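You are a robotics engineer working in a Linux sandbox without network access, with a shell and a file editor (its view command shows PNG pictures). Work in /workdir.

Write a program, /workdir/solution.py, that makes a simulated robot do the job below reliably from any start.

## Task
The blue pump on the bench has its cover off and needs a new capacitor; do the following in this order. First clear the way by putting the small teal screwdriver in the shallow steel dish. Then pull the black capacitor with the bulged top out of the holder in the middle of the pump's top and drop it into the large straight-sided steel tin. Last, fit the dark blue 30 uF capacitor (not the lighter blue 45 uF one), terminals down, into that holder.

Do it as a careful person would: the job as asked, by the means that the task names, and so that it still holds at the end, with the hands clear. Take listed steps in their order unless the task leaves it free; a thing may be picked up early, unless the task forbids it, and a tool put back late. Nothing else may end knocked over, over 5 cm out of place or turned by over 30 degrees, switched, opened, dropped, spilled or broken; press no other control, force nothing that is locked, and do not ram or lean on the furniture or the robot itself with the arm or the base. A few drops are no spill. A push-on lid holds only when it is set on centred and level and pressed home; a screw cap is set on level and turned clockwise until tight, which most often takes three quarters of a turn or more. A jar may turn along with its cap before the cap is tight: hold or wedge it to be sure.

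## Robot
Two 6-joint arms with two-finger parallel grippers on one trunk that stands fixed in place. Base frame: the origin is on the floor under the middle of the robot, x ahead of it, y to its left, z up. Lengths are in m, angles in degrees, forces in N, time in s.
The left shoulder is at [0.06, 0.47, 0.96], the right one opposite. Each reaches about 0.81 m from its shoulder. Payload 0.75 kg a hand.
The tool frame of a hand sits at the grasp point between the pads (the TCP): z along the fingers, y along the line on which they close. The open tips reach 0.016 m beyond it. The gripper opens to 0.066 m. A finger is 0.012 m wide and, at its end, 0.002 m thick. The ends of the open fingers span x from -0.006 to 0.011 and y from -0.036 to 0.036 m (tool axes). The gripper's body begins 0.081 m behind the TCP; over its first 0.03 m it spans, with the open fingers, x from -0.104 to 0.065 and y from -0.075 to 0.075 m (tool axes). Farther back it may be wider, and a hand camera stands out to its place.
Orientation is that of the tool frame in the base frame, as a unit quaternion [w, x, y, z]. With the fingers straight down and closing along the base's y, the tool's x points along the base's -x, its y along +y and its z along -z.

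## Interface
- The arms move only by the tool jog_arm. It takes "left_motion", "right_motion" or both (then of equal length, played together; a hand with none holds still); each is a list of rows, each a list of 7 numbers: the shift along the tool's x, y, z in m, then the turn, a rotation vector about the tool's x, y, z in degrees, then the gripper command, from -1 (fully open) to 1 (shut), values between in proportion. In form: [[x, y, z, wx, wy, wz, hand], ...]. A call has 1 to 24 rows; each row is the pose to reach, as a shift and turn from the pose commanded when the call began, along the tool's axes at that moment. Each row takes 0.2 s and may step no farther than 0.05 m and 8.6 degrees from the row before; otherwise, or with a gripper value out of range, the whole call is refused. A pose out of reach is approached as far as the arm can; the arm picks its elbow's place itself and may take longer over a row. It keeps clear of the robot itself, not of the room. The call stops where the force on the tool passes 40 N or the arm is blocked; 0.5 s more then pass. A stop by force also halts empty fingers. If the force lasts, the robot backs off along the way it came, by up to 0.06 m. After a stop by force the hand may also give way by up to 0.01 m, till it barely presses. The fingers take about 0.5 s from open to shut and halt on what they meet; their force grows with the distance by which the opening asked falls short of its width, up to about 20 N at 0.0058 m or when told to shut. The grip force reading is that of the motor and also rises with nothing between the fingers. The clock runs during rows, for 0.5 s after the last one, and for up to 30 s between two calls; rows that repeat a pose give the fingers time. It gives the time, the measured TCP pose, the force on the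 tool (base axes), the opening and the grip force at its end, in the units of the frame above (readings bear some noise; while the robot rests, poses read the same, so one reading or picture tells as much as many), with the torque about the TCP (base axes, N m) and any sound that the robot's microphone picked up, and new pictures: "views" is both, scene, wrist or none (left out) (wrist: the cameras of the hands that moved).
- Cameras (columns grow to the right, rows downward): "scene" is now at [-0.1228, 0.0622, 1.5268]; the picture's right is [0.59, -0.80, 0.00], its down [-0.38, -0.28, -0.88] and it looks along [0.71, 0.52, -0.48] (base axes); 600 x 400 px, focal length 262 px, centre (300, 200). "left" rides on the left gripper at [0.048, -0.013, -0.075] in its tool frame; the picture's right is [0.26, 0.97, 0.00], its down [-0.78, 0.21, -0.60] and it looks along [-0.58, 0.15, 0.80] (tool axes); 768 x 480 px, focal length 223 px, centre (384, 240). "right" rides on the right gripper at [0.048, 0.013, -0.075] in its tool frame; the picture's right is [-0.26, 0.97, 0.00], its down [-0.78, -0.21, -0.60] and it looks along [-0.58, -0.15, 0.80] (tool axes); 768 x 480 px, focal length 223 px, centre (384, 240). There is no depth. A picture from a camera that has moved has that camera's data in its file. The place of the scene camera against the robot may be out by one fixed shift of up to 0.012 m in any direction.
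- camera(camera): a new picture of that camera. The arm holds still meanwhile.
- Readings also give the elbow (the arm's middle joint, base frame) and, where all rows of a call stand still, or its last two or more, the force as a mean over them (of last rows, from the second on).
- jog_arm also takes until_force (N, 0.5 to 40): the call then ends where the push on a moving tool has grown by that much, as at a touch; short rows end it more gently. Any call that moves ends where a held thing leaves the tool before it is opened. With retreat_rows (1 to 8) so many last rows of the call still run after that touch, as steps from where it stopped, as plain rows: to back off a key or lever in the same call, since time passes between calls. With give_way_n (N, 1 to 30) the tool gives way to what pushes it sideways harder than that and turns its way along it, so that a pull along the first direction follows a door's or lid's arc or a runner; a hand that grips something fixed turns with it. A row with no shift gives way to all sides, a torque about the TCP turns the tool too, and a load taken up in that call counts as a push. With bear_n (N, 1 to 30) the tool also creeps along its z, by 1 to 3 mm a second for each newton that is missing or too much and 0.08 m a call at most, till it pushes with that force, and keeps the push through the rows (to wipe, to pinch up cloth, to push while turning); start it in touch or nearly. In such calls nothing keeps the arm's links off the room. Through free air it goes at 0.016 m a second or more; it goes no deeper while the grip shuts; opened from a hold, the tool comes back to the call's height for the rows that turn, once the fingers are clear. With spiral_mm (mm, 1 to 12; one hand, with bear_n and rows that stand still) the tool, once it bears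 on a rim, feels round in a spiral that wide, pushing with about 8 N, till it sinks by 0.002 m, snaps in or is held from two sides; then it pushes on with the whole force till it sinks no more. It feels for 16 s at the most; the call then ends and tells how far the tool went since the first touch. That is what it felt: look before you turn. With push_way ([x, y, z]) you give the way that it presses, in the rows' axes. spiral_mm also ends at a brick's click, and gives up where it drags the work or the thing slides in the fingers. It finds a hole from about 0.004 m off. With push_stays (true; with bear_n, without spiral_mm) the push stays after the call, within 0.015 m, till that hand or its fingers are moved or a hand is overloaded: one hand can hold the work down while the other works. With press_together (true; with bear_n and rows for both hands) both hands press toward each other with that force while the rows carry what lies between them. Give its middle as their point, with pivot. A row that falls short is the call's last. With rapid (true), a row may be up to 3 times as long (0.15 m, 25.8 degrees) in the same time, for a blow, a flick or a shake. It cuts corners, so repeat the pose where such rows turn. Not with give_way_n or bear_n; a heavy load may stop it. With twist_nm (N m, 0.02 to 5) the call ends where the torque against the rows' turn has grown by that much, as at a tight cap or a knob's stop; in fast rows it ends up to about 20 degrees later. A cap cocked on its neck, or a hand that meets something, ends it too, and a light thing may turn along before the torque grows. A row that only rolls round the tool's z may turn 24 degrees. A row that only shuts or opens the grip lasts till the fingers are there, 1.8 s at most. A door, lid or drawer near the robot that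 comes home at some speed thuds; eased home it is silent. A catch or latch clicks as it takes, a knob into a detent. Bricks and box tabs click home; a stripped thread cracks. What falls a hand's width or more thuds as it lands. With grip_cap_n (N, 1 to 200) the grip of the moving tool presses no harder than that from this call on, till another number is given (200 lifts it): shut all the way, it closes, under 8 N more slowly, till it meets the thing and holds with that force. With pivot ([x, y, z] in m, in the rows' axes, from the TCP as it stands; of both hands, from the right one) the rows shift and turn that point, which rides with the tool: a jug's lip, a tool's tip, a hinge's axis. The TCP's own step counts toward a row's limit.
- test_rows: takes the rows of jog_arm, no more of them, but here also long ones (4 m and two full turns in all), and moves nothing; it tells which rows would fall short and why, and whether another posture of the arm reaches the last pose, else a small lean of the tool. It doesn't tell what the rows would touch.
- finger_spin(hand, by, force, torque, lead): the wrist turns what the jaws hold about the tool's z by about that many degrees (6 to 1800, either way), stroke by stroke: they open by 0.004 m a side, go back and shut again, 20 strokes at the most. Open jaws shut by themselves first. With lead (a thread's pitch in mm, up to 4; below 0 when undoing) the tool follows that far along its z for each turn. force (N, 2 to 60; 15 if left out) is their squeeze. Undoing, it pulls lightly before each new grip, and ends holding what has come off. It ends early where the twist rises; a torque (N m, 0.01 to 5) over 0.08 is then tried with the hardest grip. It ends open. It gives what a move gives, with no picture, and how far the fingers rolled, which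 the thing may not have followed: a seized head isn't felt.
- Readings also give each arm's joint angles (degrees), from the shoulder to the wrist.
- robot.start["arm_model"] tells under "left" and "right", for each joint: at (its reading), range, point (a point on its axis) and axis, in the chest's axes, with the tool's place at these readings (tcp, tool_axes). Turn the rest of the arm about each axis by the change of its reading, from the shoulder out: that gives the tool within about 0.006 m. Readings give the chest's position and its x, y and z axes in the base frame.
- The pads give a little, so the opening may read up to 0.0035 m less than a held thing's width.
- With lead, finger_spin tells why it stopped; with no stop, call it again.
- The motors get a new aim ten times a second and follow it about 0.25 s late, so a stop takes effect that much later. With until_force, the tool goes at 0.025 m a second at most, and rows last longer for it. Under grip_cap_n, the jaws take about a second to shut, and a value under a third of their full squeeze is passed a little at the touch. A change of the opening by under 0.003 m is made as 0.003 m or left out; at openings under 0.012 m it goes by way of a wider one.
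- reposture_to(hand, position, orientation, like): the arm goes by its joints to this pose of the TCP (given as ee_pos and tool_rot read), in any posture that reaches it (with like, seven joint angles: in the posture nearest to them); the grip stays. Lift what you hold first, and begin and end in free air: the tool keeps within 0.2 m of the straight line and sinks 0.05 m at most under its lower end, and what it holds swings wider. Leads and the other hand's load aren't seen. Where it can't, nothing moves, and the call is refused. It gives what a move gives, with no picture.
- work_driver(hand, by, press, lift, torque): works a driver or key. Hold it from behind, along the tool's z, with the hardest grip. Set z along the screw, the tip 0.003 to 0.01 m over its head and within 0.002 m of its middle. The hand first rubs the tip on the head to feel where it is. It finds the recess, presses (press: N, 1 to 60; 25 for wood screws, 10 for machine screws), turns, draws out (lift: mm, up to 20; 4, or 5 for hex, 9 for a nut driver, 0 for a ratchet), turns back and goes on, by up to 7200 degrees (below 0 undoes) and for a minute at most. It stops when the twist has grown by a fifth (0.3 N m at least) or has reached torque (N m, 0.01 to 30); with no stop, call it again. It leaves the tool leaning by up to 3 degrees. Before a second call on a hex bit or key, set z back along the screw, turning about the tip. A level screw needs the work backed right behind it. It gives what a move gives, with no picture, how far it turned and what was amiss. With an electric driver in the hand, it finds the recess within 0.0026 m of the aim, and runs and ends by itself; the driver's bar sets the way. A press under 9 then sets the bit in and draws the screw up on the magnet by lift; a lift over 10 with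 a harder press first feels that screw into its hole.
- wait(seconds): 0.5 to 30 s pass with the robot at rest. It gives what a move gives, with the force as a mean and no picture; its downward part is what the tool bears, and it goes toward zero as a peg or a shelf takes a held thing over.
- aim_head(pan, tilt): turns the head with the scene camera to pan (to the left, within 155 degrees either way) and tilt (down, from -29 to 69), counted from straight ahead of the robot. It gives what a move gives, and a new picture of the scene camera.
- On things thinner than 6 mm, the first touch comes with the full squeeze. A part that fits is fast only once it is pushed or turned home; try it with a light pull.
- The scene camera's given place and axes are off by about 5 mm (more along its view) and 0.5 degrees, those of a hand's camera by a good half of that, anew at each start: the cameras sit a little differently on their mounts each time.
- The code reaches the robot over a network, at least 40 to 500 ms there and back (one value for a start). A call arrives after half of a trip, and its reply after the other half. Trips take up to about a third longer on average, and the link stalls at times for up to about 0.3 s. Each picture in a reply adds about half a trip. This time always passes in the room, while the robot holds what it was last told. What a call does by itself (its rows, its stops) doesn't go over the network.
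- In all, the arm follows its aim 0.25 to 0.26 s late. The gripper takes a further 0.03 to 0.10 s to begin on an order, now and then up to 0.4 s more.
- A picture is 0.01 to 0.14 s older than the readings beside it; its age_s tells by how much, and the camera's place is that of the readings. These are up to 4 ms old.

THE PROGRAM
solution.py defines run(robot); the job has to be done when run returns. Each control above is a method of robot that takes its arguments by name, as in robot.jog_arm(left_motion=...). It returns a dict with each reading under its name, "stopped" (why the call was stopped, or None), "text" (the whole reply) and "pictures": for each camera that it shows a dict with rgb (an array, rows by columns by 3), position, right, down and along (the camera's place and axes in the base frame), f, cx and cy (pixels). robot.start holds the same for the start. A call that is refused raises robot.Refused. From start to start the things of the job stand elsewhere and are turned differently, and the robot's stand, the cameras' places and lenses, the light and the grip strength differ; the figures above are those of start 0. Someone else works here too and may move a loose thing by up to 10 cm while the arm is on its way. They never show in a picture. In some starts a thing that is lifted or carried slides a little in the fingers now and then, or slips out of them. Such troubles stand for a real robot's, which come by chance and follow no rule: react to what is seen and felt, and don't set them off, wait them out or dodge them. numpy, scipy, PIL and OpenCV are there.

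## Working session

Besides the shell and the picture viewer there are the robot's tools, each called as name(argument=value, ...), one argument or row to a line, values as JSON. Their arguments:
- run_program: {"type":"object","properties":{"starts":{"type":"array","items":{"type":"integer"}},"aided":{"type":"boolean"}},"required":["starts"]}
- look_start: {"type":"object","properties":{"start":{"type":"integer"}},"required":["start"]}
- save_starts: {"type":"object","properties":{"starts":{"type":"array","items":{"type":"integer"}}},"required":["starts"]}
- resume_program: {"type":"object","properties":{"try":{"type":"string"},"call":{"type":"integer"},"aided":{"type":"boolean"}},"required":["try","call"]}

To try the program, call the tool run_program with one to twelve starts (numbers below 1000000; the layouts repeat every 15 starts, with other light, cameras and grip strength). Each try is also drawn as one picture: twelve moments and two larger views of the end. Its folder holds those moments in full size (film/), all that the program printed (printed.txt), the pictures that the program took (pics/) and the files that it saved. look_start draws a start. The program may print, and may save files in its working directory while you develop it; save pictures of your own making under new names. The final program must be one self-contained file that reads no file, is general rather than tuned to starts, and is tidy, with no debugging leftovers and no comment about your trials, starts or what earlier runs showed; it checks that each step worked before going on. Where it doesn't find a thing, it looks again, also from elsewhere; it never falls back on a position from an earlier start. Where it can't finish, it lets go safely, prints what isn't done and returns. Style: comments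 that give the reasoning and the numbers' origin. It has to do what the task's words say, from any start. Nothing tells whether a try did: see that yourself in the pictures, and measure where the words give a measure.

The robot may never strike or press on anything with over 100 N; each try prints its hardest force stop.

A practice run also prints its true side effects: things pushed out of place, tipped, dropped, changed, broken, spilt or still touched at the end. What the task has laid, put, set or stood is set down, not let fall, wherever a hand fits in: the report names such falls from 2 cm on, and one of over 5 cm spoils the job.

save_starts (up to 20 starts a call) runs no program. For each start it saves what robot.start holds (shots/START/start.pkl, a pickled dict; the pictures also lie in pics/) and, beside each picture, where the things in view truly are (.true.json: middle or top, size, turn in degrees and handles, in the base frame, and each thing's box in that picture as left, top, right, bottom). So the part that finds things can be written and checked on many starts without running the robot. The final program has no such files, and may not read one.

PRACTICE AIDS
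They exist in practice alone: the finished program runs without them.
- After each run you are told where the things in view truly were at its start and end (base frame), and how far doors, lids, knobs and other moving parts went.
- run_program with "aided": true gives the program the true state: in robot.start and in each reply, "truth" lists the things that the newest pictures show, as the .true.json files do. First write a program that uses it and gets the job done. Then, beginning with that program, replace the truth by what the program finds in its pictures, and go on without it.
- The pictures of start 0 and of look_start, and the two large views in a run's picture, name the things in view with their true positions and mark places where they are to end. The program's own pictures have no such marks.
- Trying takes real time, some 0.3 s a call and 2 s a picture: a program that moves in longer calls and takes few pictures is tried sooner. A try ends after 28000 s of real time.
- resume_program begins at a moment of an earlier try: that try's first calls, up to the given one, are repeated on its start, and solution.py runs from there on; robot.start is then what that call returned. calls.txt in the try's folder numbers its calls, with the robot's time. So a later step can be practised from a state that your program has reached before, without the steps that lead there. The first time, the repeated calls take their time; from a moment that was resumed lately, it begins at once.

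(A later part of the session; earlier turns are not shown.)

```bash
cd /workdir && cat parts/60_moves.py && sed -n 1,260p parts/70_job.py
```

```text
# ---------------------------------------------------------------- choosing how to hold

YAWS = np.arange(-180, 180, 6) * DEG
TILTS = (-20, -10, 0, 10, 20)
# An empty hand stops to look at these distances from where it is going. A capacitor would hide that
# place from there, so with one it first looks from a little ABOVE where it is to sink.
FAR, NEAR, ABOVE = 0.10, 0.045, 0.025


@dataclass(eq=False)
class Grip:
    """How a thing sits in a hand: its middle and its axis in tool axes. For a `tight` grip the
    fingers come in with only 4 mm to spare on each side. `width` is what they read once shut on it."""
    arm: Arm
    at: np.ndarray
    axis: np.ndarray
    tight: bool = False
    cost: float = 0.0
    width: float = 0.0

    def __post_init__(self):
        # The hand's pitch, and the small roll, at which the thing is upright.
        self.pitch = np.arctan2(-self.axis[2], self.axis[0])
        self.roll = tilt_to(unit(self.axis * [1, 0, 1]), self.axis)

    def tcp(self, pose, R):
        """Where a hand with the axes R takes a thing. If it is askew, the pads are still centred on it."""
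        return pose.at - R @ self.at - (self.at @ self.axis) * (pose.axis - R @ self.axis)


def grips_for(thing, arm):
    """The ways to take a thing. A capacitor is held 71 mm from its foot, which keeps the fingers
    over the pump's studs, and far enough out for the camera to see that foot; one that has fallen
    over may be held at its other end too. The thin handle is held by the very tips, as they meet
    what it lies on; where its middle is hemmed in, its ends or the shaft will do."""
    grips = []
    for pitch, tight in product(np.arange(-180, 180, 4) * DEG, (False, True)):
        axis = np.array([np.cos(pitch), 0, -np.sin(pitch)])
        if thing.blade:
            holds = [(0.0, 0, 0.0127), (0.017, 1, 0.012), (-0.014, 1.2, 0.012)]
            # Wide fingers could take in a stud along with the shaft. Those that lean over the
            # handle have to take the shaft farther out.
            holds += [(0.034 + 0.018 * max(axis[2], 0), 2, 0.005)] * bool(tight and axis[2] < 0.7)
        else:
            top = 0.02 if thing.vessel and thing.pose.lies else 0.071 - thing.half
            holds = [(top, 0, 0.0385)] + [(-0.02, 0, 0.0385)] * thing.pose.fallen
        pads = [0.003, 0, 0.0115 if thing.blade else 0.009 if tight else 0.003]
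        grips += [Grip(arm, pads - hold * axis, axis, tight, cost + 1.2 * tight, width) for hold, cost, width in holds]
    return grips


@dataclass(eq=False)
class Site:
    """A place where a thing is taken or put. Each row of `ways` is a yaw of the hand, a lean of
    the thing from upright, a bank of the hand to its side, a height to let go from and a cost;
    `lift` is how far the thing has to rise straight up to come free. Beyond the `steepest` pitch
    the camera would not see the work. The goal of a step is `final`, and takes the screwdriver
    by its whole length. `found` is the pose of a thing that is to be taken. If that would roll
    aside, the fingers may wedge in by as much as it will `give`."""
    spot: np.ndarray
    ways: np.ndarray
    lift: float = 0.03
    steepest: float = 122 * DEG
    final: bool = False
    found: Pose = None
    give: float = 0.0

    def tcp(self, thing, grip, R):
        if self.found:
            return grip.tcp(self.found, R)
        axis = R @ grip.axis
        at = self.spot + thing.height(axis)[..., None] * UP
        return at - R @ grip.at - self.final * thing.blade / 2 * axis * [1, 1, 0]


def upright(leans=(0,), drops=(0.0,)):
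    return np.array([(yaw, lean * DEG, 0, drop, abs(np.sin(lean * DEG)) + 20 * drop)
                     for yaw in YAWS for lean in leans for drop in drops])


def lying(headings, twists=(0,), tilts=(0,), banks=(0,), ease=30):
    """The fingers may close `twists` off square and `banks` off level, and the thing be `tilts` off
    level. A twist of `ease` costs 1."""
    return np.array([(heading + (twist + 90 - 90 * way) * DEG, (90 * way + tilt) * DEG, bank * DEG, 0,
                      (twist / ease) ** 2 + (tilt / 20) ** 2 + (bank / 30) ** 2)
                     for heading in headings for way in (1, -1) for twist in twists for tilt in tilts for bank in banks])


def stand_off(R, distance):
    """From a hand's goal to where it waits: back along the fingers, and somewhat higher."""
    return distance * (0.35 * UP - R[..., 2])


class Move:
    """The cheapest way for a hand with a grip to be at a site: far from the joints' limits, at a
    good pitch, and if `near` is given, close to that posture. The hand does not lean far beyond
    the site, where the bench is not known to be free. Testing for room takes long, so `cost` is
    only a lower bound until `fit` has been called."""

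    def __init__(self, thing, grip, site, near=None):
        arm = grip.arm
        self.grip, self.site, self.cost, self.R, self.drop = grip, site, np.inf, None, 0.0
        yaw, lean = site.ways.T[:2]
        pitch = (grip.pitch + lean) % (2 * np.pi)
        fingers = level(yaw) * np.cos(pitch)[:, None]
        beyond = np.maximum(-fingers @ level(bearing(site.spot - arm.shoulder)), 0)
        possible = (pitch > 14 * DEG) & (pitch < site.steepest) & (beyond < 0.55)
        possible &= apart(site.spot - arm.wrist * fingers, arm.shoulder) < 0.64
        if not possible.any():
            return
        (yaw, _, bank, drop, cost), pitch = site.ways[possible].T, pitch[possible]
        R = about_z(yaw) @ about(bank, 1, 2) @ aim(0.0, pitch) @ grip.roll
        p = site.tcp(thing, grip, R)
        low, high = p + drop[:, None] * UP, p + site.lift * UP
        q = arm.postures(np.array([low, high, low + stand_off(R, NEAR), high + ABOVE * UP, low + stand_off(R, FAR)]), R)
        cost = cost + 6 * beyond[possible] + np.minimum(3 * (pitch - thing.pitch) ** 2, 1.2) + grip.cost / 2
        cost += arm.strain(q).max(0) + 0.1 * q[0, :, 3] ** 2
        if site.found and not thing.blade:
            # Fingertips that bear on the bench would not shut well.
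            tips = list(product((-0.006, 0.011), np.array([-0.5, 0.5]) * (thing.opening(grip.tight) + 0.006), [0.016]))
            cost += (np.maximum(site.spot[2] + 0.003 - p[:, 2] - (R[:, 2] @ np.transpose(tips)).min(1), 0) / 0.004) ** 2
        if near is not None:
            cost += 0.4 * np.linalg.norm((q[0] - near) * SWEEP, axis=1)
        cost[~(np.abs(q - q[0]).max((0, 2)) < 80 * DEG)] = np.inf
        self.cost = cost.min()
        self.options = [(cost[k], q[:, k], R[k], drop[k]) for k in np.argsort(cost)[:60] if np.isfinite(cost[k])]

    def fit(self, room, shape, others=None):
        """Add the cost of coming close to anything. The hand is known best near its tips, where it
        is measured against the work. They may touch what the thing rests on, so they count as 1 cm
        higher. As they shut, they must not take in any of the `others`, such as a stud."""
        def clearances(q, room=room, shape=shape):
            body = arm.body(q, shape)
            body[:, :len(shape), 2] += 0.01 * (shape[:, 2] > 0)
            return room.clearances(body)

        if np.isinf(self.cost) or self.R is not None:
            return
        arm, self.cost = self.grip.arm, np.inf
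        wanted = np.r_[np.minimum(0.012 + 0.2 * np.linalg.norm(shape[:, :3], axis=1), 0.04), np.full(8, 0.04)]
        wanted = wanted + np.array([[0, 0, 0.005, 0.01, 0.01]]).T
        least = 0.002 - self.site.give * np.r_[shape[:, 2] > -0.03, np.zeros(8)]
        lowest = np.array([option[1][0] for option in self.options])
        fits = (clearances(lowest) > least).all(1)
        if others:
            fits &= clearances(lowest, others, arm.fingers(self.grip.width)).min(1) > -0.001
        for (cost, q, R, drop), free in zip(self.options, fits):
            if cost < self.cost and free:
                gaps = clearances(q)
                cost += 3 * np.maximum(1 - gaps / wanted, 0).max() ** 2
                if (gaps > least).all() and cost < self.cost:
                    self.cost, self.R, self.drop = cost, R, drop


# ---------------------------------------------------------------- knowing what is where

# To a hand that is 6 degrees off, things may seem this much too high or too low.
LIFTS = np.arange(-0.03, 0.031, 0.0075).reshape(3, 3)


class Scene:
    """All that is known of the bench, and how pictures keep it up to date. What has no known
    place, or has lost it, is None."""

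    def __init__(self, robot):
        self.robot = robot
        self.arms = [Arm(robot, "left"), Arm(robot, "right")]
        for arm in self.arms:
            locate_camera(View(robot.start["pictures"][arm.side], arm=arm), arm)
        self.dish = Vessel("dish", DISH_RINGS, DISH_RINGS, DISH_R, DISH_TOP, DISH_FLOOR)
        self.tin = Vessel("tin", TIN_RINGS, FAR_TIN_RINGS, TIN_R, TIN_TOP, TIN_FLOOR)
        self.driver = Thing("screwdriver", 0.0068, 0.0245, HANDLE, teal, "teal", 0.06, 55 * DEG, self.dish, blade=0.040)
        self.old = Thing("bulged capacitor", 0.020, 0.0405, BULGED, black, "dark", 0.2, 35 * DEG, self.tin)
        self.new = Thing("30 uF capacitor", 0.020, 0.0412, SLEEVE, navy, "navy", 0.08, 26 * DEG)
        self.vessels, self.things = (self.dish, self.tin), (self.driver, self.old, self.new)
        self.deck = self.yaw = None
        self.held = self.grip = None

    def note(self, *a):
        pass

    def room(self, without=None):
        """The bench is taken to be free for 0.27 m beside the pump and the vessels, and for
        0.07 m behind the job's things."""
        posts = pump_posts(self.deck, self.yaw or 0.0) + [post(arm.shoulder, 0.08, 1.0) for arm in self.arms]
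        back, side = level(self.yaw or 0.0), level((self.yaw or 0.0) + np.pi / 2)
        large, front = [self.deck], self.deck @ back - 0.17
        for vessel in self.known_vessels():
            posts += [post(vessel.at, vessel.radius, vessel.top, hollow=True),
                      post(vessel.at, vessel.radius, vessel.floor - 0.004)]
            large.append(vessel.at)
            front = min(front, vessel.at @ back - vessel.radius)
        for thing in self.things:
            if thing.pose and thing not in (self.held, without):
                posts += [post(s, s[3], s[2] + s[3] + 0.009 * (thing is self.old) * thing.pose.axis[2])
                          for s in thing.spheres(thing.pose.at, thing.pose.axis)]
        small = [thing.pose.at for thing in self.things if thing.pose]
        return Room(np.array(posts), back, side, min(large @ side) - 0.27, max(large @ side) + 0.27,
                    front, max((large + small + [self.deck + 0.05 * back]) @ back) + 0.07)

    def shape(self, arm):
        if self.held and self.grip.arm is arm:
            return np.vstack([arm.hand(arm.width), self.held.spheres(self.grip.at, self.grip.axis)])
        return arm.hand(max(arm.width, arm.opening))

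    def known_vessels(self):
        return [vessel for vessel in self.vessels if vessel.at is not None]

    def vessel_under(self, at):
        return next((v for v in self.known_vessels() if apart(at, v.at) < v.radius - 0.01), None)

    def level_under(self, at):
        vessel = self.vessel_under(at)
        return vessel.floor if vessel else DECK if apart(at, self.deck) < FLANGE_R + 0.015 else BENCH

    def on_pump(self, thing):
        return thing is not self.held and thing.pose is not None and thing.pose.at[2] > PIPE_TOP

    def in_holder(self, thing):
        return self.on_pump(thing) and thing.pose.axis[2] > 0.9 and apart(thing.pose.at, self.deck) < 0.008

    def is_home(self, thing):
        if thing.vessel:
            return self.vessel_under(thing.pose.at) is thing.vessel
        return self.in_holder(thing) and thing.pose.at[2] - thing.half < DECK - HOLDER_DEPTH + 0.005

    def reachable(self, at):
        return (np.minimum(*(apart(at, arm.shoulder) for arm in self.arms)) < 0.82) & (at[..., 0] > 0) & ~over_table(at)

    def plausible(self, item, at):
        """A place is ruled out once two close looks have found nothing there."""
        return self.reachable(at) & (sum(apart(at, doubt) < 0.05 for doubt in item.doubts) < 2)

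    # -- pictures

    def head_view(self, pan, tilt):
        reply = self.robot.aim_head(pan=float(np.clip(pan / DEG, -150, 150)), tilt=float(min(tilt / DEG, 68)))
        blockers = []
        for arm in self.arms:
            elbow = arm.frames(arm.q)[0]
            blockers += [arm.body(arm.q, self.shape(arm)) + [0, 0, 0, 0.014], beads(arm.shoulder, elbow, 0.045, 8),
                         beads(elbow, elbow, 0.08, 1),
                         beads(arm.shoulder, arm.shoulder - 0.1 * UP, 0.1, 2)]
        return View(reply["pictures"]["scene"], np.vstack(blockers))

    def hand_view(self, arm):
        """A picture of a hand's camera. A load is measured in it, and then left out of it."""
        view = View(self.robot.camera(camera=arm.side)["pictures"][arm.side], arm=arm)
        locate_camera(view, arm)
        view.ride()
        view.hide(arm.blockers())
        if self.held and self.grip.arm is arm:
            self.see_load(view)
        return view

    def learn(self, view, pose, height, noise):
        """A thing at a known height tells how the hand is off. Returns its place as seen with
        that correction."""
        arm, pixel = view.arm, view.project(pose.at)
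        arm.calibrate((pose.at - arm.p) @ arm.R, pose.axis @ arm.R, height, noise)
        view.ride()
        return view.on_level(pixel, height)

    def load(self):
        arm = self.grip.arm
        return Pose(arm.p + arm.R @ self.grip.at, arm.R @ self.grip.axis)

    def see_load(self, view):
        """A capacitor may have slid down or swung in the fingers; it stays nearly square to them."""
        thing, arm, pose = self.held, view.arm, self.load()
        if arm.shut:
            raise Trouble(f"the {thing.name} has slipped out")
        floor = DECK if apart(pose.at, self.deck) < 0.01 else 0
        if not thing.blade:
            square = arm.R @ unit(self.grip.axis * [1, 0, 1])
            guesses = [pose] * (thing is self.new) + [Pose(pose.at - slide * UP, square) for slide in (0, 0.012, 0.025)]
            seen = (fit_held(view, thing, guesses) if thing is self.new and pose.at[2] - thing.half > floor - 0.003
                    else snap_thing(view, thing, guesses, 2 * DEG, floor))
            self.note("load", seen.fit, (seen.at - arm.p) @ arm.R, seen.axis @ arm.R)
            if seen.fit > 0.45:
                pose, self.grip = seen, Grip(arm, (seen.at - arm.p) @ arm.R, seen.axis @ arm.R)
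        view.cover(hull_of(thing, pose, floor))

    def see_deck(self, view):
        """Where a load hides the far half of the rings, their tilt is better known than seen."""
        sway, tilt_noise = (0.5 * DEG, 3 * DEG) if self.held and self.held.radius > 0.01 else (2 * DEG, 0.5 * DEG)
        for half in (0.03, 0.13):
            guesses = [find_rings(view, DECK_RINGS, self.deck, half, lifts) for lifts in LIFTS]
            deck, clear = snap_rings(view, DECK_RINGS, [Pose(self.deck, UP), *guesses], sway), view.clear
            for thing in filter(self.on_pump, self.things):
                view.cover(hull_of(thing, thing.pose, DECK) + deck.at - self.deck)
            deck, view.clear = snap_rings(view, DECK_RINGS, [deck], sway), clear
            self.note("deck", deck.fit, deck.at, deck.axis, view.arm.offsets / DEG)
            if deck.fit > 0.55:
                break
        else:
            raise Trouble("the pump's top is not seen")
        shift = self.learn(view, deck, DECK, (0.002, 0.0002, tilt_noise)) - self.deck
        for thing in filter(self.on_pump, self.things):
            thing.pose = Pose(thing.pose.at + shift, thing.pose.axis)
        self.deck = self.deck + shift

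    def vote_vessel(self, view, vessel, rings, around, half, lifts):
        others = [v.at for v in self.known_vessels() if v is not vessel] + [self.deck]
        return find_rings(view, rings, at_height(around, vessel.top), half, lifts,
                          lambda at: self.plausible(vessel, at) & np.all([apart(at, o) > 0.11 for o in others], 0))

    def spot_vessel(self, view, vessel):
        """It is first sought where it was, as the fingers may half hide it. It may have been
        moved by 0.1 m. True fits meet 0.6 or more of the rings, false ones under 0.3."""
        for half in (0.04, 0.13):
            rough = self.vote_vessel(view, vessel, vessel.rings, vessel.at, half, LIFTS.ravel()[1:-1])
            fine = snap_rings(view, vessel.rings, [Pose(vessel.at, UP), rough], 1 * DEG)
            self.note(vessel.name, rough.fit, fine.fit, fine.at)
            if fine.fit > 0.5:
                vessel.at, vessel.doubts = self.learn(view, fine, vessel.top, (9, 0.004, 4 * DEG)), []
                return True
        return False

    def see_vessel(self, view, vessel):
        if not self.spot_vessel(view, vessel):
            vessel.doubts.append(vessel.at)
            vessel.at = None
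            raise Trouble(f"the {vessel.name} is not where it was")

    def spot_in_holder(self, view, thing):
        guesses = [thing.resting(self.deck - depth * UP, UP) for depth in (HOLDER_DEPTH, 0.025, 0.005)]
        pose = snap_thing(view, thing, guesses, 2 * DEG, DECK + 0.003)
        self.note("holder", thing.name, pose.fit, pose.at - self.deck, pose.axis)
        depth = DECK + thing.half - pose.at[2]
        if pose.fit > 0.45 and apart(pose.at, self.deck) < 0.012 and 0 < depth < HOLDER_DEPTH + 0.008:
            axis = UP * np.sign(top_way(view, pose, UP).axis[2]) if thing is self.new else UP
            return Pose(self.deck + (thing.half - min(depth, HOLDER_DEPTH)) * UP, axis)
        return None

    def spot_in_vessel(self, view, thing):
        """There it may lean any way and be half hidden, so it is only asked that a seventh of its
        side's worth of its colour shows in the vessel's mouth, seen from 35 degrees above or more."""
        vessel = thing.vessel
        if (vessel.at is None or not 0.7 * apart(view.eye, vessel.at) < view.eye[2] - vessel.top < 0.25
                or view.shows(circle(vessel.at, UP, vessel.radius)[0]).mean() < 0.4 or not self.spot_vessel(view, vessel)):
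            return None
        floor = at_height(vessel.at, vessel.floor)
        mouth = view.mask(view.project(circle(vessel.at, UP, vessel.radius - 0.008)[0]))
        side = 4 * thing.radius * thing.half * (view.f / np.linalg.norm(floor + thing.radius * UP - view.eye)) ** 2
        share = (thing.colour(view) & mouth & view.clear).sum() / side
        self.note("in vessel", thing.name, share)
        return thing.resting(floor, level(self.yaw) if thing.blade else UP) if share > 1 / 7 else None

    def least_fit(self, thing, at):
        """True sightings fit by 0.6 or more. But the black capacitor mirrors what is round it, most
        of all steel, and the thin handle may have rolled half out of sight behind a vessel."""
        if thing is self.old:
            return 0.42 if self.vessel_under(at) else 0.55
        return 0.33 if thing.blade and any(apart(at, v.at) < v.radius + 0.015 for v in self.known_vessels()) else 0.6

    def spot_resting(self, view, thing, around, half, levels):
        """The best pose of a thing that stands or lies near `around` on one of the levels."""
        def likely(pose):
            # The spares stand 0.18 m farther back than the pump. There, a grey one passes for black
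            # and a light blue one for teal.
            spare = thing.vessel and (pose.at - self.deck) @ room.back > 0.14
            # Heights are surer on the deck, as it has been measured in the same picture.
            floor = self.level_under(pose.at)
            resting = -0.03 < pose.at[2] - thing.height(pose.axis) - floor < (0.018 if floor == DECK else 0.03)
            return resting and not spare and self.plausible(thing, pose.at) and (not view.arm or room.on_bench(pose.at))

        room = self.room()
        find, fit = (find_black, fit_black) if thing is self.old else (find_thing, fit_capacitor)
        poses = [pose for z in levels for pose in find(view, thing, at_height(around, z), half)
                 if self.level_under(pose.at) == z and likely(pose)]
        poses = sorted(poses, key=lambda pose: 0.4 * apart(pose.at, around) - pose.fit)[:4]
        self.note(thing.name, poses)
        if not view.arm:
            # From as far as the head, standing and lying look alike.
            return next((pose for pose in poses if not pose.lies and pose.fit > 0.4), None)
        if not thing.blade:
            poses = list(filter(likely, fit(view, thing, poses + [thing.pose] * bool(thing.pose))))
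        pose = max(poses, key=lambda pose: pose.fit, default=None)
        self.note(thing.name, len(poses), pose)
        if pose is None or pose.fit < self.least_fit(thing, pose.at):
            return None
        if thing.blade:
            return Pose(pose.at, blade_way(view, pose))
        before = thing.pose.axis + 0.5 * UP if thing.pose else UP
        if thing is self.new:
            pose = top_way(view, pose, before)
        elif pose.lies and pose.axis @ before < 0:
            # It does not matter which end of the old one is which, as long as that stays the same.
            pose.axis = -pose.axis
        axis = unit(pose.axis * ([1, 1, 0] if pose.lies else UP))
        # A first sighting is not sure enough to correct the hand by.
        noise = (9, 0.002, 9 if pose.fallen else 1.5 * DEG) if thing.pose and pose.fit > 0.7 else (9, 9, 9)
        return Pose(self.learn(view, pose, self.level_under(pose.at) + thing.height(axis), noise), axis)

    def spot(self, view, thing, around, half, with_pump):
        """Where a hand's picture shows a thing; None if it does not."""
        if with_pump:
            top = copy(view)
            if thing is self.old:
                # The flange is as black as it is.
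                flange = [circle(self.deck - depth * UP, UP, FLANGE_R + 0.003)[0] for depth in (0, 0.012)]
                top.cover(np.vstack(flange), circle(self.deck, UP, DECK_R - 0.002)[0])
            pose = (not thing.blade and self.spot_in_holder(view, thing)) or self.spot_resting(top, thing, around, half, [DECK])
            if pose:
                return pose
        view = copy(view)
        for *at, radius, top, foot, _ in pump_posts(self.deck, self.yaw or 0.0):
            view.cover(np.vstack([circle(at_height(at, z), UP, radius + 0.003)[0] for z in (max(foot, BENCH + 0.08), top)]))
        return (thing.vessel and self.spot_in_vessel(view, thing)
                or self.spot_resting(view, thing, around, half, [DISH_FLOOR, TIN_FLOOR, BENCH]))
```

```bash
cd /workdir && sed -n 260,720p parts/70_job.py; cat dev/tail.py
```

```text
    def see_thing(self, arm, thing, half):
        """A close look at a thing, and at what it is on or in."""
        view, with_pump, vessel = self.hand_view(arm), self.on_pump(thing), self.vessel_under(thing.pose.at)
        if with_pump:
            self.see_deck(view)
        elif vessel:
            self.see_vessel(view, vessel)
        pose = self.spot(view, thing, thing.pose.at, half, with_pump)
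        if pose is None:
            self.doubt(thing)
            raise Trouble(f"the {thing.name} is not where it was")
        thing.pose = pose

    def doubt(self, thing):
        thing.doubts.append(thing.pose.at)
        thing.pose = None


# ---------------------------------------------------------------- the job

# Putting a thing down to take it anew costs as much as two joints at their limits.
RELAY = 2.5


class Job(Scene):
    def __init__(self, robot):
        super().__init__(robot)
        self.taken = []
        # After each trouble the choice among good ways gets more varied, so as not to repeat it.
        self.variety, self.random = 0.0, np.random.default_rng(0)

    # -- getting about

    def travel(self, arm, p, R):
        q = arm.solve(p, R)
        if q is None:
            raise Trouble("a pose is out of reach")
        for other in self.arms:
            if other is not arm:
                self.park(other)
        self.go(arm, q)

    def go(self, arm, goal):
        """The arm halts at each corner of its way, or it would cut them."""
        self.arm = arm
        for q in route(arm, goal, self.room(), self.shape(arm), self.held and self.grip.arm is arm):
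            arm.follow([q])

    def park(self, arm):
        if not arm.at_rest():
            self.go(arm, arm.rest())

    # -- searching

    def look_at(self, target, distance, turn_by):
        """The picture of the nearer hand, or of the one with a load, as it points at a place from
        at least that far. The place then shows above the fingers. The hand is turned aside, as
        straight ahead its roll would be at its stop. Nothing if no posture is free."""
        arm = self.grip.arm if self.held else min(self.arms, key=lambda arm: apart(arm.shoulder, target))
        arm.opening, room = 0.0 if self.held else FULL_OPENING, self.room()
        for far, pitch, way in product(distance + np.arange(0, 0.25, 0.06), np.r_[46:15:-4, 50:91:5] * DEG, (1, -1)):
            R = aim(bearing(target - arm.shoulder) + way * turn_by, pitch)
            p = target - far * R[:, 2] + 0.08 * UP
            q = arm.solve(p, R)
            if (q is not None and arm.strain(q) < 0.6 and (not self.held or p @ room.back > room.front + 0.03)
                    and room.clearances(arm.body(q, self.shape(arm))).min() > 0.04):
                self.travel(arm, p, R)
                yield self.hand_view(arm)
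                return

    def lookouts(self):
        """Pictures of the bench. What has slipped is first sought where that happened. Then come
        the head's picture, those from over the pump, and those of each stretch of the bench,
        from high up and from close by."""
        lost = [thing.last for thing in self.things if thing.pose is None and thing.last is not None]
        for at in lost:
            yield from self.look_at(at_height(at, self.level_under(at)), 0.15, 0.4)
        for arm in self.arms * (not self.held):
            self.park(arm)
        way = self.deck - 0.25 * UP - self.robot.start["pictures"]["scene"]["position"]
        yield self.head_view(bearing(way), np.arctan2(-way[2], np.hypot(*way[:2])))
        for turn_by in (0.25, -0.25, 0.6) * (not self.held):
            yield from self.look_at(self.deck, 0.1, turn_by)
        if self.yaw is None:
            return
        room = self.room()
        stretches = [at_height(along * room.side + (self.deck @ room.back - 0.05) * room.back, BENCH)
                     for along in np.linspace(room.right + 0.12, room.left - 0.12, 5)]
        stretches.sort(key=lambda at: apart(at, [*lost, self.deck][0]))
        for (distance, turn_by), target in product(((0.15, 0.4), (0.3, -0.4)), stretches):
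            yield from self.look_at(target, distance, turn_by)

    def seek_pump(self):
        """From afar, with the head turned this way and that until it shows well. An arm may hide
        it; they start above all things, and the way to their rest only leads higher."""
        for arm in self.arms:
            if not arm.at_rest():
                arm.follow([arm.rest()])
        found = []
        for pan in (self.robot.start["head pan, tilt"][0], 0, 50, -50, 100, -100):
            found.append(find_pump(self.head_view(pan * DEG, 35 * DEG), self.reachable))
            self.note("pump", found[-1])
            if found[-1].fit > 0.55:
                break
        self.deck = max(found, key=lambda pose: pose.fit).at
        self.old.pose, self.old.last = self.old.resting(self.deck - HOLDER_DEPTH * UP, UP), self.deck

    def missing(self):
        return (["pump"] * (self.yaw is None) + [v.name for v in self.vessels if v.at is None]
                + [thing.name for thing in self.things if thing.pose is None])

    def survey(self):
        """Find all that has no known place. Small and black things are left to the hands' cameras."""
        if self.deck is None:
            self.seek_pump()
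        for view in self.lookouts():
            with_pump = False
            if view.arm and view.eye[2] > DECK + 0.05:
                with suppress(Trouble):
                    self.see_deck(view)
                    with_pump = True
            if with_pump and self.yaw is None:
                self.yaw = pump_yaw(view, self.deck)
            for vessel in self.vessels:
                if vessel.at is None:
                    pose = self.vote_vessel(view, vessel, vessel.far_rings, self.deck, 0.6, (-0.01, 0, 0.01))
                    self.note("survey", vessel.name, pose)
                    vessel.at = at_height(pose.at, vessel.top) if pose.fit > 0.38 else None
            for thing in self.things:
                if thing.pose is None and view.arm:
                    thing.pose = self.spot(view, thing, self.deck if thing.last is None else thing.last, 0.7, with_pump)
                elif thing.pose is None and thing is self.new:
                    thing.pose = self.spot_resting(view, thing, self.deck, 0.55, [BENCH])
            if not self.missing():
                return
        for item in (*self.vessels, *self.things):
            item.doubts.clear()
        raise Trouble("the search did not find the " + " and the ".join(self.missing()), grave=1)

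    # -- planning

    def varied(self, site):
        site.ways[:, -1] += self.variety * self.random.random(len(site.ways))
        return site

    def site_of(self, thing, pose):
        """Where a thing is taken from. Closing fingers turn the thin handle square, but a thick
        capacitor only by some 10 degrees."""
        spot, vessel = pose.at - thing.height(pose.axis) * UP, self.vessel_under(pose.at)
        if not pose.lies:
            ways = upright([180 * pose.fallen])
        elif thing.blade:
            ways = lying([bearing(pose.axis)], np.arange(-40, 41, 5), banks=(0, -15, 15))
        else:
            ways = lying([bearing(pose.axis)], np.arange(-32, 33, 8), banks=np.arange(-36, 37, 12), ease=12)
        rim = vessel.top + 0.025 if vessel else DECK + 0.012 if spot[2] > 1.0 else 0
        return self.varied(Site(spot, ways, max(rim - spot[2], 0.03), found=pose, give=0.006 * (pose.lies and not thing.blade)))

    def goal_of(self, thing):
        if thing is self.new:
            site = Site(self.deck - HOLDER_DEPTH * UP, upright(), HOLDER_DEPTH + 0.015, 50 * DEG, True)
        else:
            leans = (0, -15, 15, -45, 45, -90, 90, -135, 135, 180)
            ways = lying(YAWS, tilts=TILTS) if thing.blade else upright(leans, (0.015, 0.03, 0.05, 0.10))
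            vessel = thing.vessel
            site = Site(at_height(vessel.at, vessel.floor), ways, vessel.top + 0.025 - vessel.floor, 110 * DEG, True)
        return self.varied(site)

    def askew(self):
        """Whether the new capacitor was picked up over 7 degrees off square, which spreads the fingers
        by 2 mm. It may snap square at any touch, so it is not taken to the holder like that."""
        return self.held is self.new and self.new.pose.lies and self.grip.arm.width > 0.0405

    def rests(self, thing):
        """Free places on the bench, each as a site to put a thing and one to take it again. They
        lie among the job's things, where there is sure to be bench."""
        room = self.room(without=thing)
        axes = list(level(np.arange(8) * 45 * DEG)) * thing.pose.fallen + [UP] * (not thing.blade and not self.askew())
        for at in level_grid(at_height(self.deck - 0.15 * room.side, BENCH), 0.36, 0.03).reshape(-1, 3):
            if (room.on_bench(at, 0.085) and at @ room.back < self.deck @ room.back + 0.04
                    and room.from_posts(at + 0.02 * UP) > 0.06 and all(apart(at, other) > 0.05 for other in self.taken)):
                for axis in axes:
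                    ways = upright() if axis is UP else lying([bearing(axis)], tilts=TILTS)
                    yield Site(at, ways), self.site_of(thing, thing.resting(at, axis))

    def plan(self, thing, aside=False):
        """The next grasp and where it is to lead: the goal if one grip serves both places, else a
        free spot on the bench from which one does, else one that at least suits the goal's hand or
        its hold. With `aside`, any free spot will do."""
        free, full = self.room(without=thing), self.room()
        source = None if self.held else self.site_of(thing, thing.pose)

        @cache
        def move(grip, site):
            return Move(thing, grip, site, grip.arm.q if self.held or site is source else None)

        @cache
        def hand(arm, tight):
            return arm.hand(thing.opening(tight))

        def leg(grips, start, end, bound):
            """The cheapest pair of moves with one of the grips, if it costs less than `bound`."""
            def cost(grip):
                return sum(move(grip, site).cost for site in (start, end) if site)

            best = np.inf, None
            for grip in sorted(grips, key=cost):
                if start and cost(grip) < bound:
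                    room, others = (full, free) if start is source else (free, None)
                    move(grip, start).fit(room, hand(grip.arm, grip.tight), others)
                if cost(grip) < bound:
                    blade = thing.spheres(grip.at, grip.axis)[5:] * [1, 1, 1, 0]
                    move(grip, end).fit(free, np.vstack([hand(grip.arm, False), blade]))
                if cost(grip) < bound:
                    bound, best = cost(grip), (cost(grip), (start and move(grip, start), move(grip, end)))
            return best

        def relay(onward, bound=np.inf, least=0.0):
            """The cheapest leg to a free spot, with the `onward` cost from there; that is `least` or more."""
            best = None
            for rest, again in self.rests(thing):
                cost, pair = leg(first, source, rest, bound - least)
                cost += onward(again, bound - cost) if pair else 0
                if cost < bound:
                    bound, best = cost, pair
            return best

        grips = [grip for arm in self.arms for grip in grips_for(thing, arm)]
        first = [self.grip] if self.held else [grip for grip in grips if np.isfinite(move(grip, source).cost)]
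        if aside:
            chosen = relay(lambda again, bound: 0)
        else:
            goal = self.goal_of(thing)
            cost, chosen = leg(first * (not self.askew()), source, goal, np.inf)
            if cost > RELAY:
                last = [grip for grip in grips if not grip.tight and np.isfinite(move(grip, goal).cost)]
                least = min((move(grip, goal).cost for grip in last), default=np.inf)
                chosen = relay(lambda again, bound: leg(last, again, goal, bound)[0], cost - RELAY, least) or chosen
            if not chosen:
                hands, holds = {grip.arm for grip in last}, {tuple(grip.at) for grip in last}
                handy = [grip for grip in grips if not grip.tight and (grip.arm in hands or tuple(grip.at) in holds)]
                # Putting it back where it was would lead nowhere.
                self.taken.append(thing.pose.at)
                chosen = relay(lambda again, bound: leg(handy, None, again, bound)[0])
        if not chosen:
            if not self.held:
                self.doubt(thing)
            raise Trouble(f"no way is found to move the {thing.name}")
        take, put = chosen
        self.note("plan", 0 if aside else cost, take and take.cost, put.cost, put.grip.arm.side, put.grip.pitch / DEG, put.grip.cost, "tight" * put.grip.tight, put.site.final, put.site.spot, put.drop, bearing(put.R[:, 2]) / DEG)
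        return take, put

    # -- taking

    def fetch(self, thing):
        """Look from afar, plan anew, and look twice more on the way in; then grip and lift."""
        looked = None
        for _ in range(4):
            take = self.plan(thing)[0]
            arm, grip, R = take.grip.arm, take.grip, take.R
            if arm is looked:
                break
            arm.opening = FULL_OPENING
            self.travel(arm, grip.tcp(thing.pose, R) + stand_off(R, FAR), R)
            self.see_thing(arm, thing, 0.14)
            looked = arm
        arm.opening = thing.opening()
        self.travel(arm, grip.tcp(thing.pose, R) + stand_off(R, NEAR), R)
        # Nearly shut fingers would hide the thing.
        for distance in (NEAR, 0.035 if grip.tight else 0.012):
            before = thing.pose
            arm.settle(grip.tcp(before, R) + stand_off(R, distance), R, 0.003)
            self.see_thing(arm, thing, 0.14)
            if apart(thing.pose.at, before.at) > 0.02 or thing.pose.axis @ before.axis < 0.9:
                raise Trouble(f"the {thing.name} has moved")
        p = grip.tcp(thing.pose, R)
        if grip.tight:
            arm.grip(thing.opening(tight=True))
            arm.settle(p + stand_off(R, 0.022), R)
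        if arm.settle(p + 0.004 * UP, R, 0.002):
            arm.slide(p, R)
        arm.grip(0.0)
        # A capacitor that lies 30 degrees askew spreads the fingers by 12 mm more.
        spare = 0.002 + 0.05 * grip.width
        if not -spare < arm.width - grip.width < (0.012 if thing.pose.lies and not thing.blade else spare):
            raise Trouble(f"the fingers have missed the {thing.name}")
        self.held, self.grip = thing, Grip(arm, grip.at + (p - arm.p) @ arm.R * [1, 0, 1], grip.axis)
        self.lift(thing, take.site)

    def lift(self, thing, site):
        """A capacitor that has slid down hangs by its very rim; it is set back to be taken anew."""
        arm, planned, start = self.arm, self.grip, self.arm.p
        arm.settle(start + 0.03 * UP, arm.R, 0.005)
        self.hand_view(arm)
        slid = (arm.R @ (planned.at - self.grip.at))[2]
        self.note("slid", slid * 1000)
        if slid > 0.01:
            arm.press(2, 2)
            self.let_go(thing)
            raise Trouble(f"the {thing.name} has slid in the fingers")
        arm.settle(start + (site.lift + slid) * UP, arm.R, 0.005)

    # -- putting

    def over(self, put, height):
        """The TCP that holds the load so high over its site, by what is known now."""
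        site = self.goal_of(self.held) if put.site.final else put.site
        return site.tcp(self.held, self.grip, put.R) + height * UP

    def see_site(self, site):
        view = self.hand_view(self.arm)
        if site.final and self.held.vessel:
            self.see_vessel(view, self.held.vessel)
        elif site.final:
            self.see_deck(view)
        else:
            load = self.load()
            view.hide(self.held.spheres(load.at, load.axis) + [0, 0, 0, 0.006])
            if not bare(view, site.spot):
                self.taken.append(site.spot)
                raise Trouble("the spot on the bench is not free")

    def carry(self, thing, aside=False):
        """Take the load to where the plan says, looking twice on the way in, and leave it there."""
        arm, put = self.grip.arm, self.plan(thing, aside)[1]
        # Shut on the thin handle, the fingers hide the dish from right above it.
        vantage = stand_off(put.R, 0.08) if thing.blade else (put.site.lift + ABOVE) * UP
        self.travel(arm, self.over(put, 0) + vantage, put.R)
        self.see_site(put.site)
        if put.site.final:
            put = self.plan(thing)[1]
        before = self.over(put, put.site.lift)
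        self.travel(arm, before, put.R)
        self.see_site(put.site)
        if apart(self.over(put, 0), before) > 0.025:
            raise Trouble(f"the place for the {thing.name} has moved")
        if put.site.final and thing is self.new:
            self.insert(thing, bearing(put.R[:, 2]))
        else:
            arm.settle(self.over(put, put.site.lift), put.R, 0.004)
            arm.settle(self.over(put, put.drop or 0.012), put.R, 0.003)
            if not put.drop:
                arm.press(2.4, 2)
        thing.pose = self.load()
        self.let_go(thing)
        arm.opening = FULL_OPENING
        arm.slide(arm.p + stand_off(arm.R, FAR - NEAR))
        self.see_thing(arm, thing, 0.14)

    def let_go(self, thing):
        """The fingers open only a little, as the holder or a vessel's wall may be near."""
        self.arm.grip(thing.opening() - 0.008)
        self.held, self.grip, thing.last = None, None, self.load().at
        self.arm.settle(self.arm.p + stand_off(self.arm.R, NEAR), self.arm.R, 0.008)

    def see_foot(self):
        """The load's foot against the holder's mouth, both taken from one picture."""
        self.see_deck(self.hand_view(self.arm))
        pose = self.load()
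        foot = pose.at - self.held.half * pose.axis - self.deck
        self.note("foot", foot * 1000, pose.axis / DEG)
        return foot

    def thread(self, aim_at):
        """Lower the foot into the holder by sight. That leaves 1.7 mm all round, and the foot
        drifts as it sinks, so it has to start within 0.8 mm. False if the rim stops it."""
        stalls, foot = 0, self.see_foot()
        for _ in range(18):
            if foot[2] < -0.010:
                return True
            # The rim is met 3 mm under the deck.
            entering = foot[2] < -0.005 or apart(foot, aim_at) < (0.0008 if foot[2] > 0.001 else 0.0013)
            height = foot[2] - 0.006 if entering else max(foot[2] - 0.004, 0.003)
            self.arm.nudge(self.grip.at - self.held.half * self.grip.axis, self.grip.axis,
                           self.deck + at_height(aim_at, height))
            before, foot = foot, self.see_foot()
            stalls += entering and before[2] - foot[2] < 0.002
            if stalls == 2:
                break
        return False

    def insert(self, thing, yaw):
        """Should the rim stop the foot, the pictures are a little off: it is aimed 1.5 mm to each side in turn."""
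        arm = self.arm
        for aim_at in [np.zeros(3), *0.0015 * level(yaw + np.array([0, 180, 90, 270]) * DEG)]:
            for height in (0.016, 0.009):
                R = aim(yaw, self.grip.pitch) @ self.grip.roll
                arm.settle(self.deck + (thing.half + height) * UP - R @ self.grip.at, R, 0.002)
                self.see_foot()
            if self.thread(aim_at):
                # The holder is a loose sleeve, so a light push takes it to the bottom.
                for force in (3, 7):
                    arm.press(3.6, force)
                    if self.see_foot()[2] < 0.004 - HOLDER_DEPTH:
                        break
                return
            arm.slide(arm.p + 0.018 * UP)
        raise Trouble("the capacitor does not go into the holder")

    # -- the steps

    def recover(self, thing, trouble):
        """After a trouble: see whether the load is still there, give up one that is stuck where
        it lay, and draw back into free air."""
        arm = self.arm
        if self.held and (self.grip.arm.shut or trouble.grave and np.linalg.norm(self.load().at - thing.pose.at) < 0.015):
            self.held, self.grip, thing.last = None, None, self.load().at
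            if np.linalg.norm(thing.last - thing.pose.at) > 0.09:
                thing.pose = None
        with suppress(Trouble):
            if not self.held and not arm.opening:
                arm.grip(thing.opening())
            if arm.p[2] < DECK + 0.09:
                arm.slide(arm.p + (0.05 * UP if self.held else stand_off(arm.R, NEAR)))

    def deliver(self, thing):
        """One step of the job. It only counts as done once the thing is seen in its place."""
        self.variety, thing.doubts, troubles = 0.0, [], []
        for _ in range(24):
            try:
                if self.missing():
                    self.survey()
                if not self.held and self.is_home(thing):
                    return True
                if not self.held:
                    self.fetch(thing)
                self.carry(thing)
            except Trouble as trouble:
                print(f"Trying again, as {trouble}.")
                self.note("trouble", trouble)
                self.recover(thing, trouble)
                troubles.append(trouble)
                self.variety = min(0.15 * len(troubles), 0.6)
            if sum(trouble.grave for trouble in troubles) > 2:
                break
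        return not self.held and thing.pose is not None and self.is_home(thing)

    def finish(self):
        """Set down what is still held, and take both hands away from the work."""
        thing, self.taken = self.held, []
        for _ in range(8):
            try:
                if self.held:
                    self.carry(thing, aside=True)
            except Trouble as trouble:
                self.recover(thing, trouble)
        for arm in self.arms:
            with suppress(Trouble):
                self.park(arm)


def run(robot):
    job = Job(robot)
    steps = [(job.driver, "put the screwdriver in the dish"), (job.old, "drop the bulged capacitor into the tin"),
             (job.new, "fit the 30 uF capacitor")]
    while steps and job.deliver(steps[0][0]):
        steps.pop(0)
    job.finish()
    print("Not done: " + "; ".join(text for _, text in steps) + "." if steps else "All three steps are done.")


import sys, time
sys.path.insert(0,'/workdir')
from dev.rec import Rec, fmt
_run=run
def run(robot):
    robot=Rec(robot); f=open('trace.txt','w')
    def note(self,*a): print(len(robot.log)-1,*map(fmt,a),file=f,flush=True)
    Scene.note=note
    try: _run(robot)
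    except Exception as e:
        import traceback; traceback.print_exc(file=f); print('CRASH',repr(e),[x.name for x in traceback.extract_tb(e.__traceback__)][2:])
    finally: robot.save(); print('cpu %.0f'%time.process_time(),file=f,flush=True)
```

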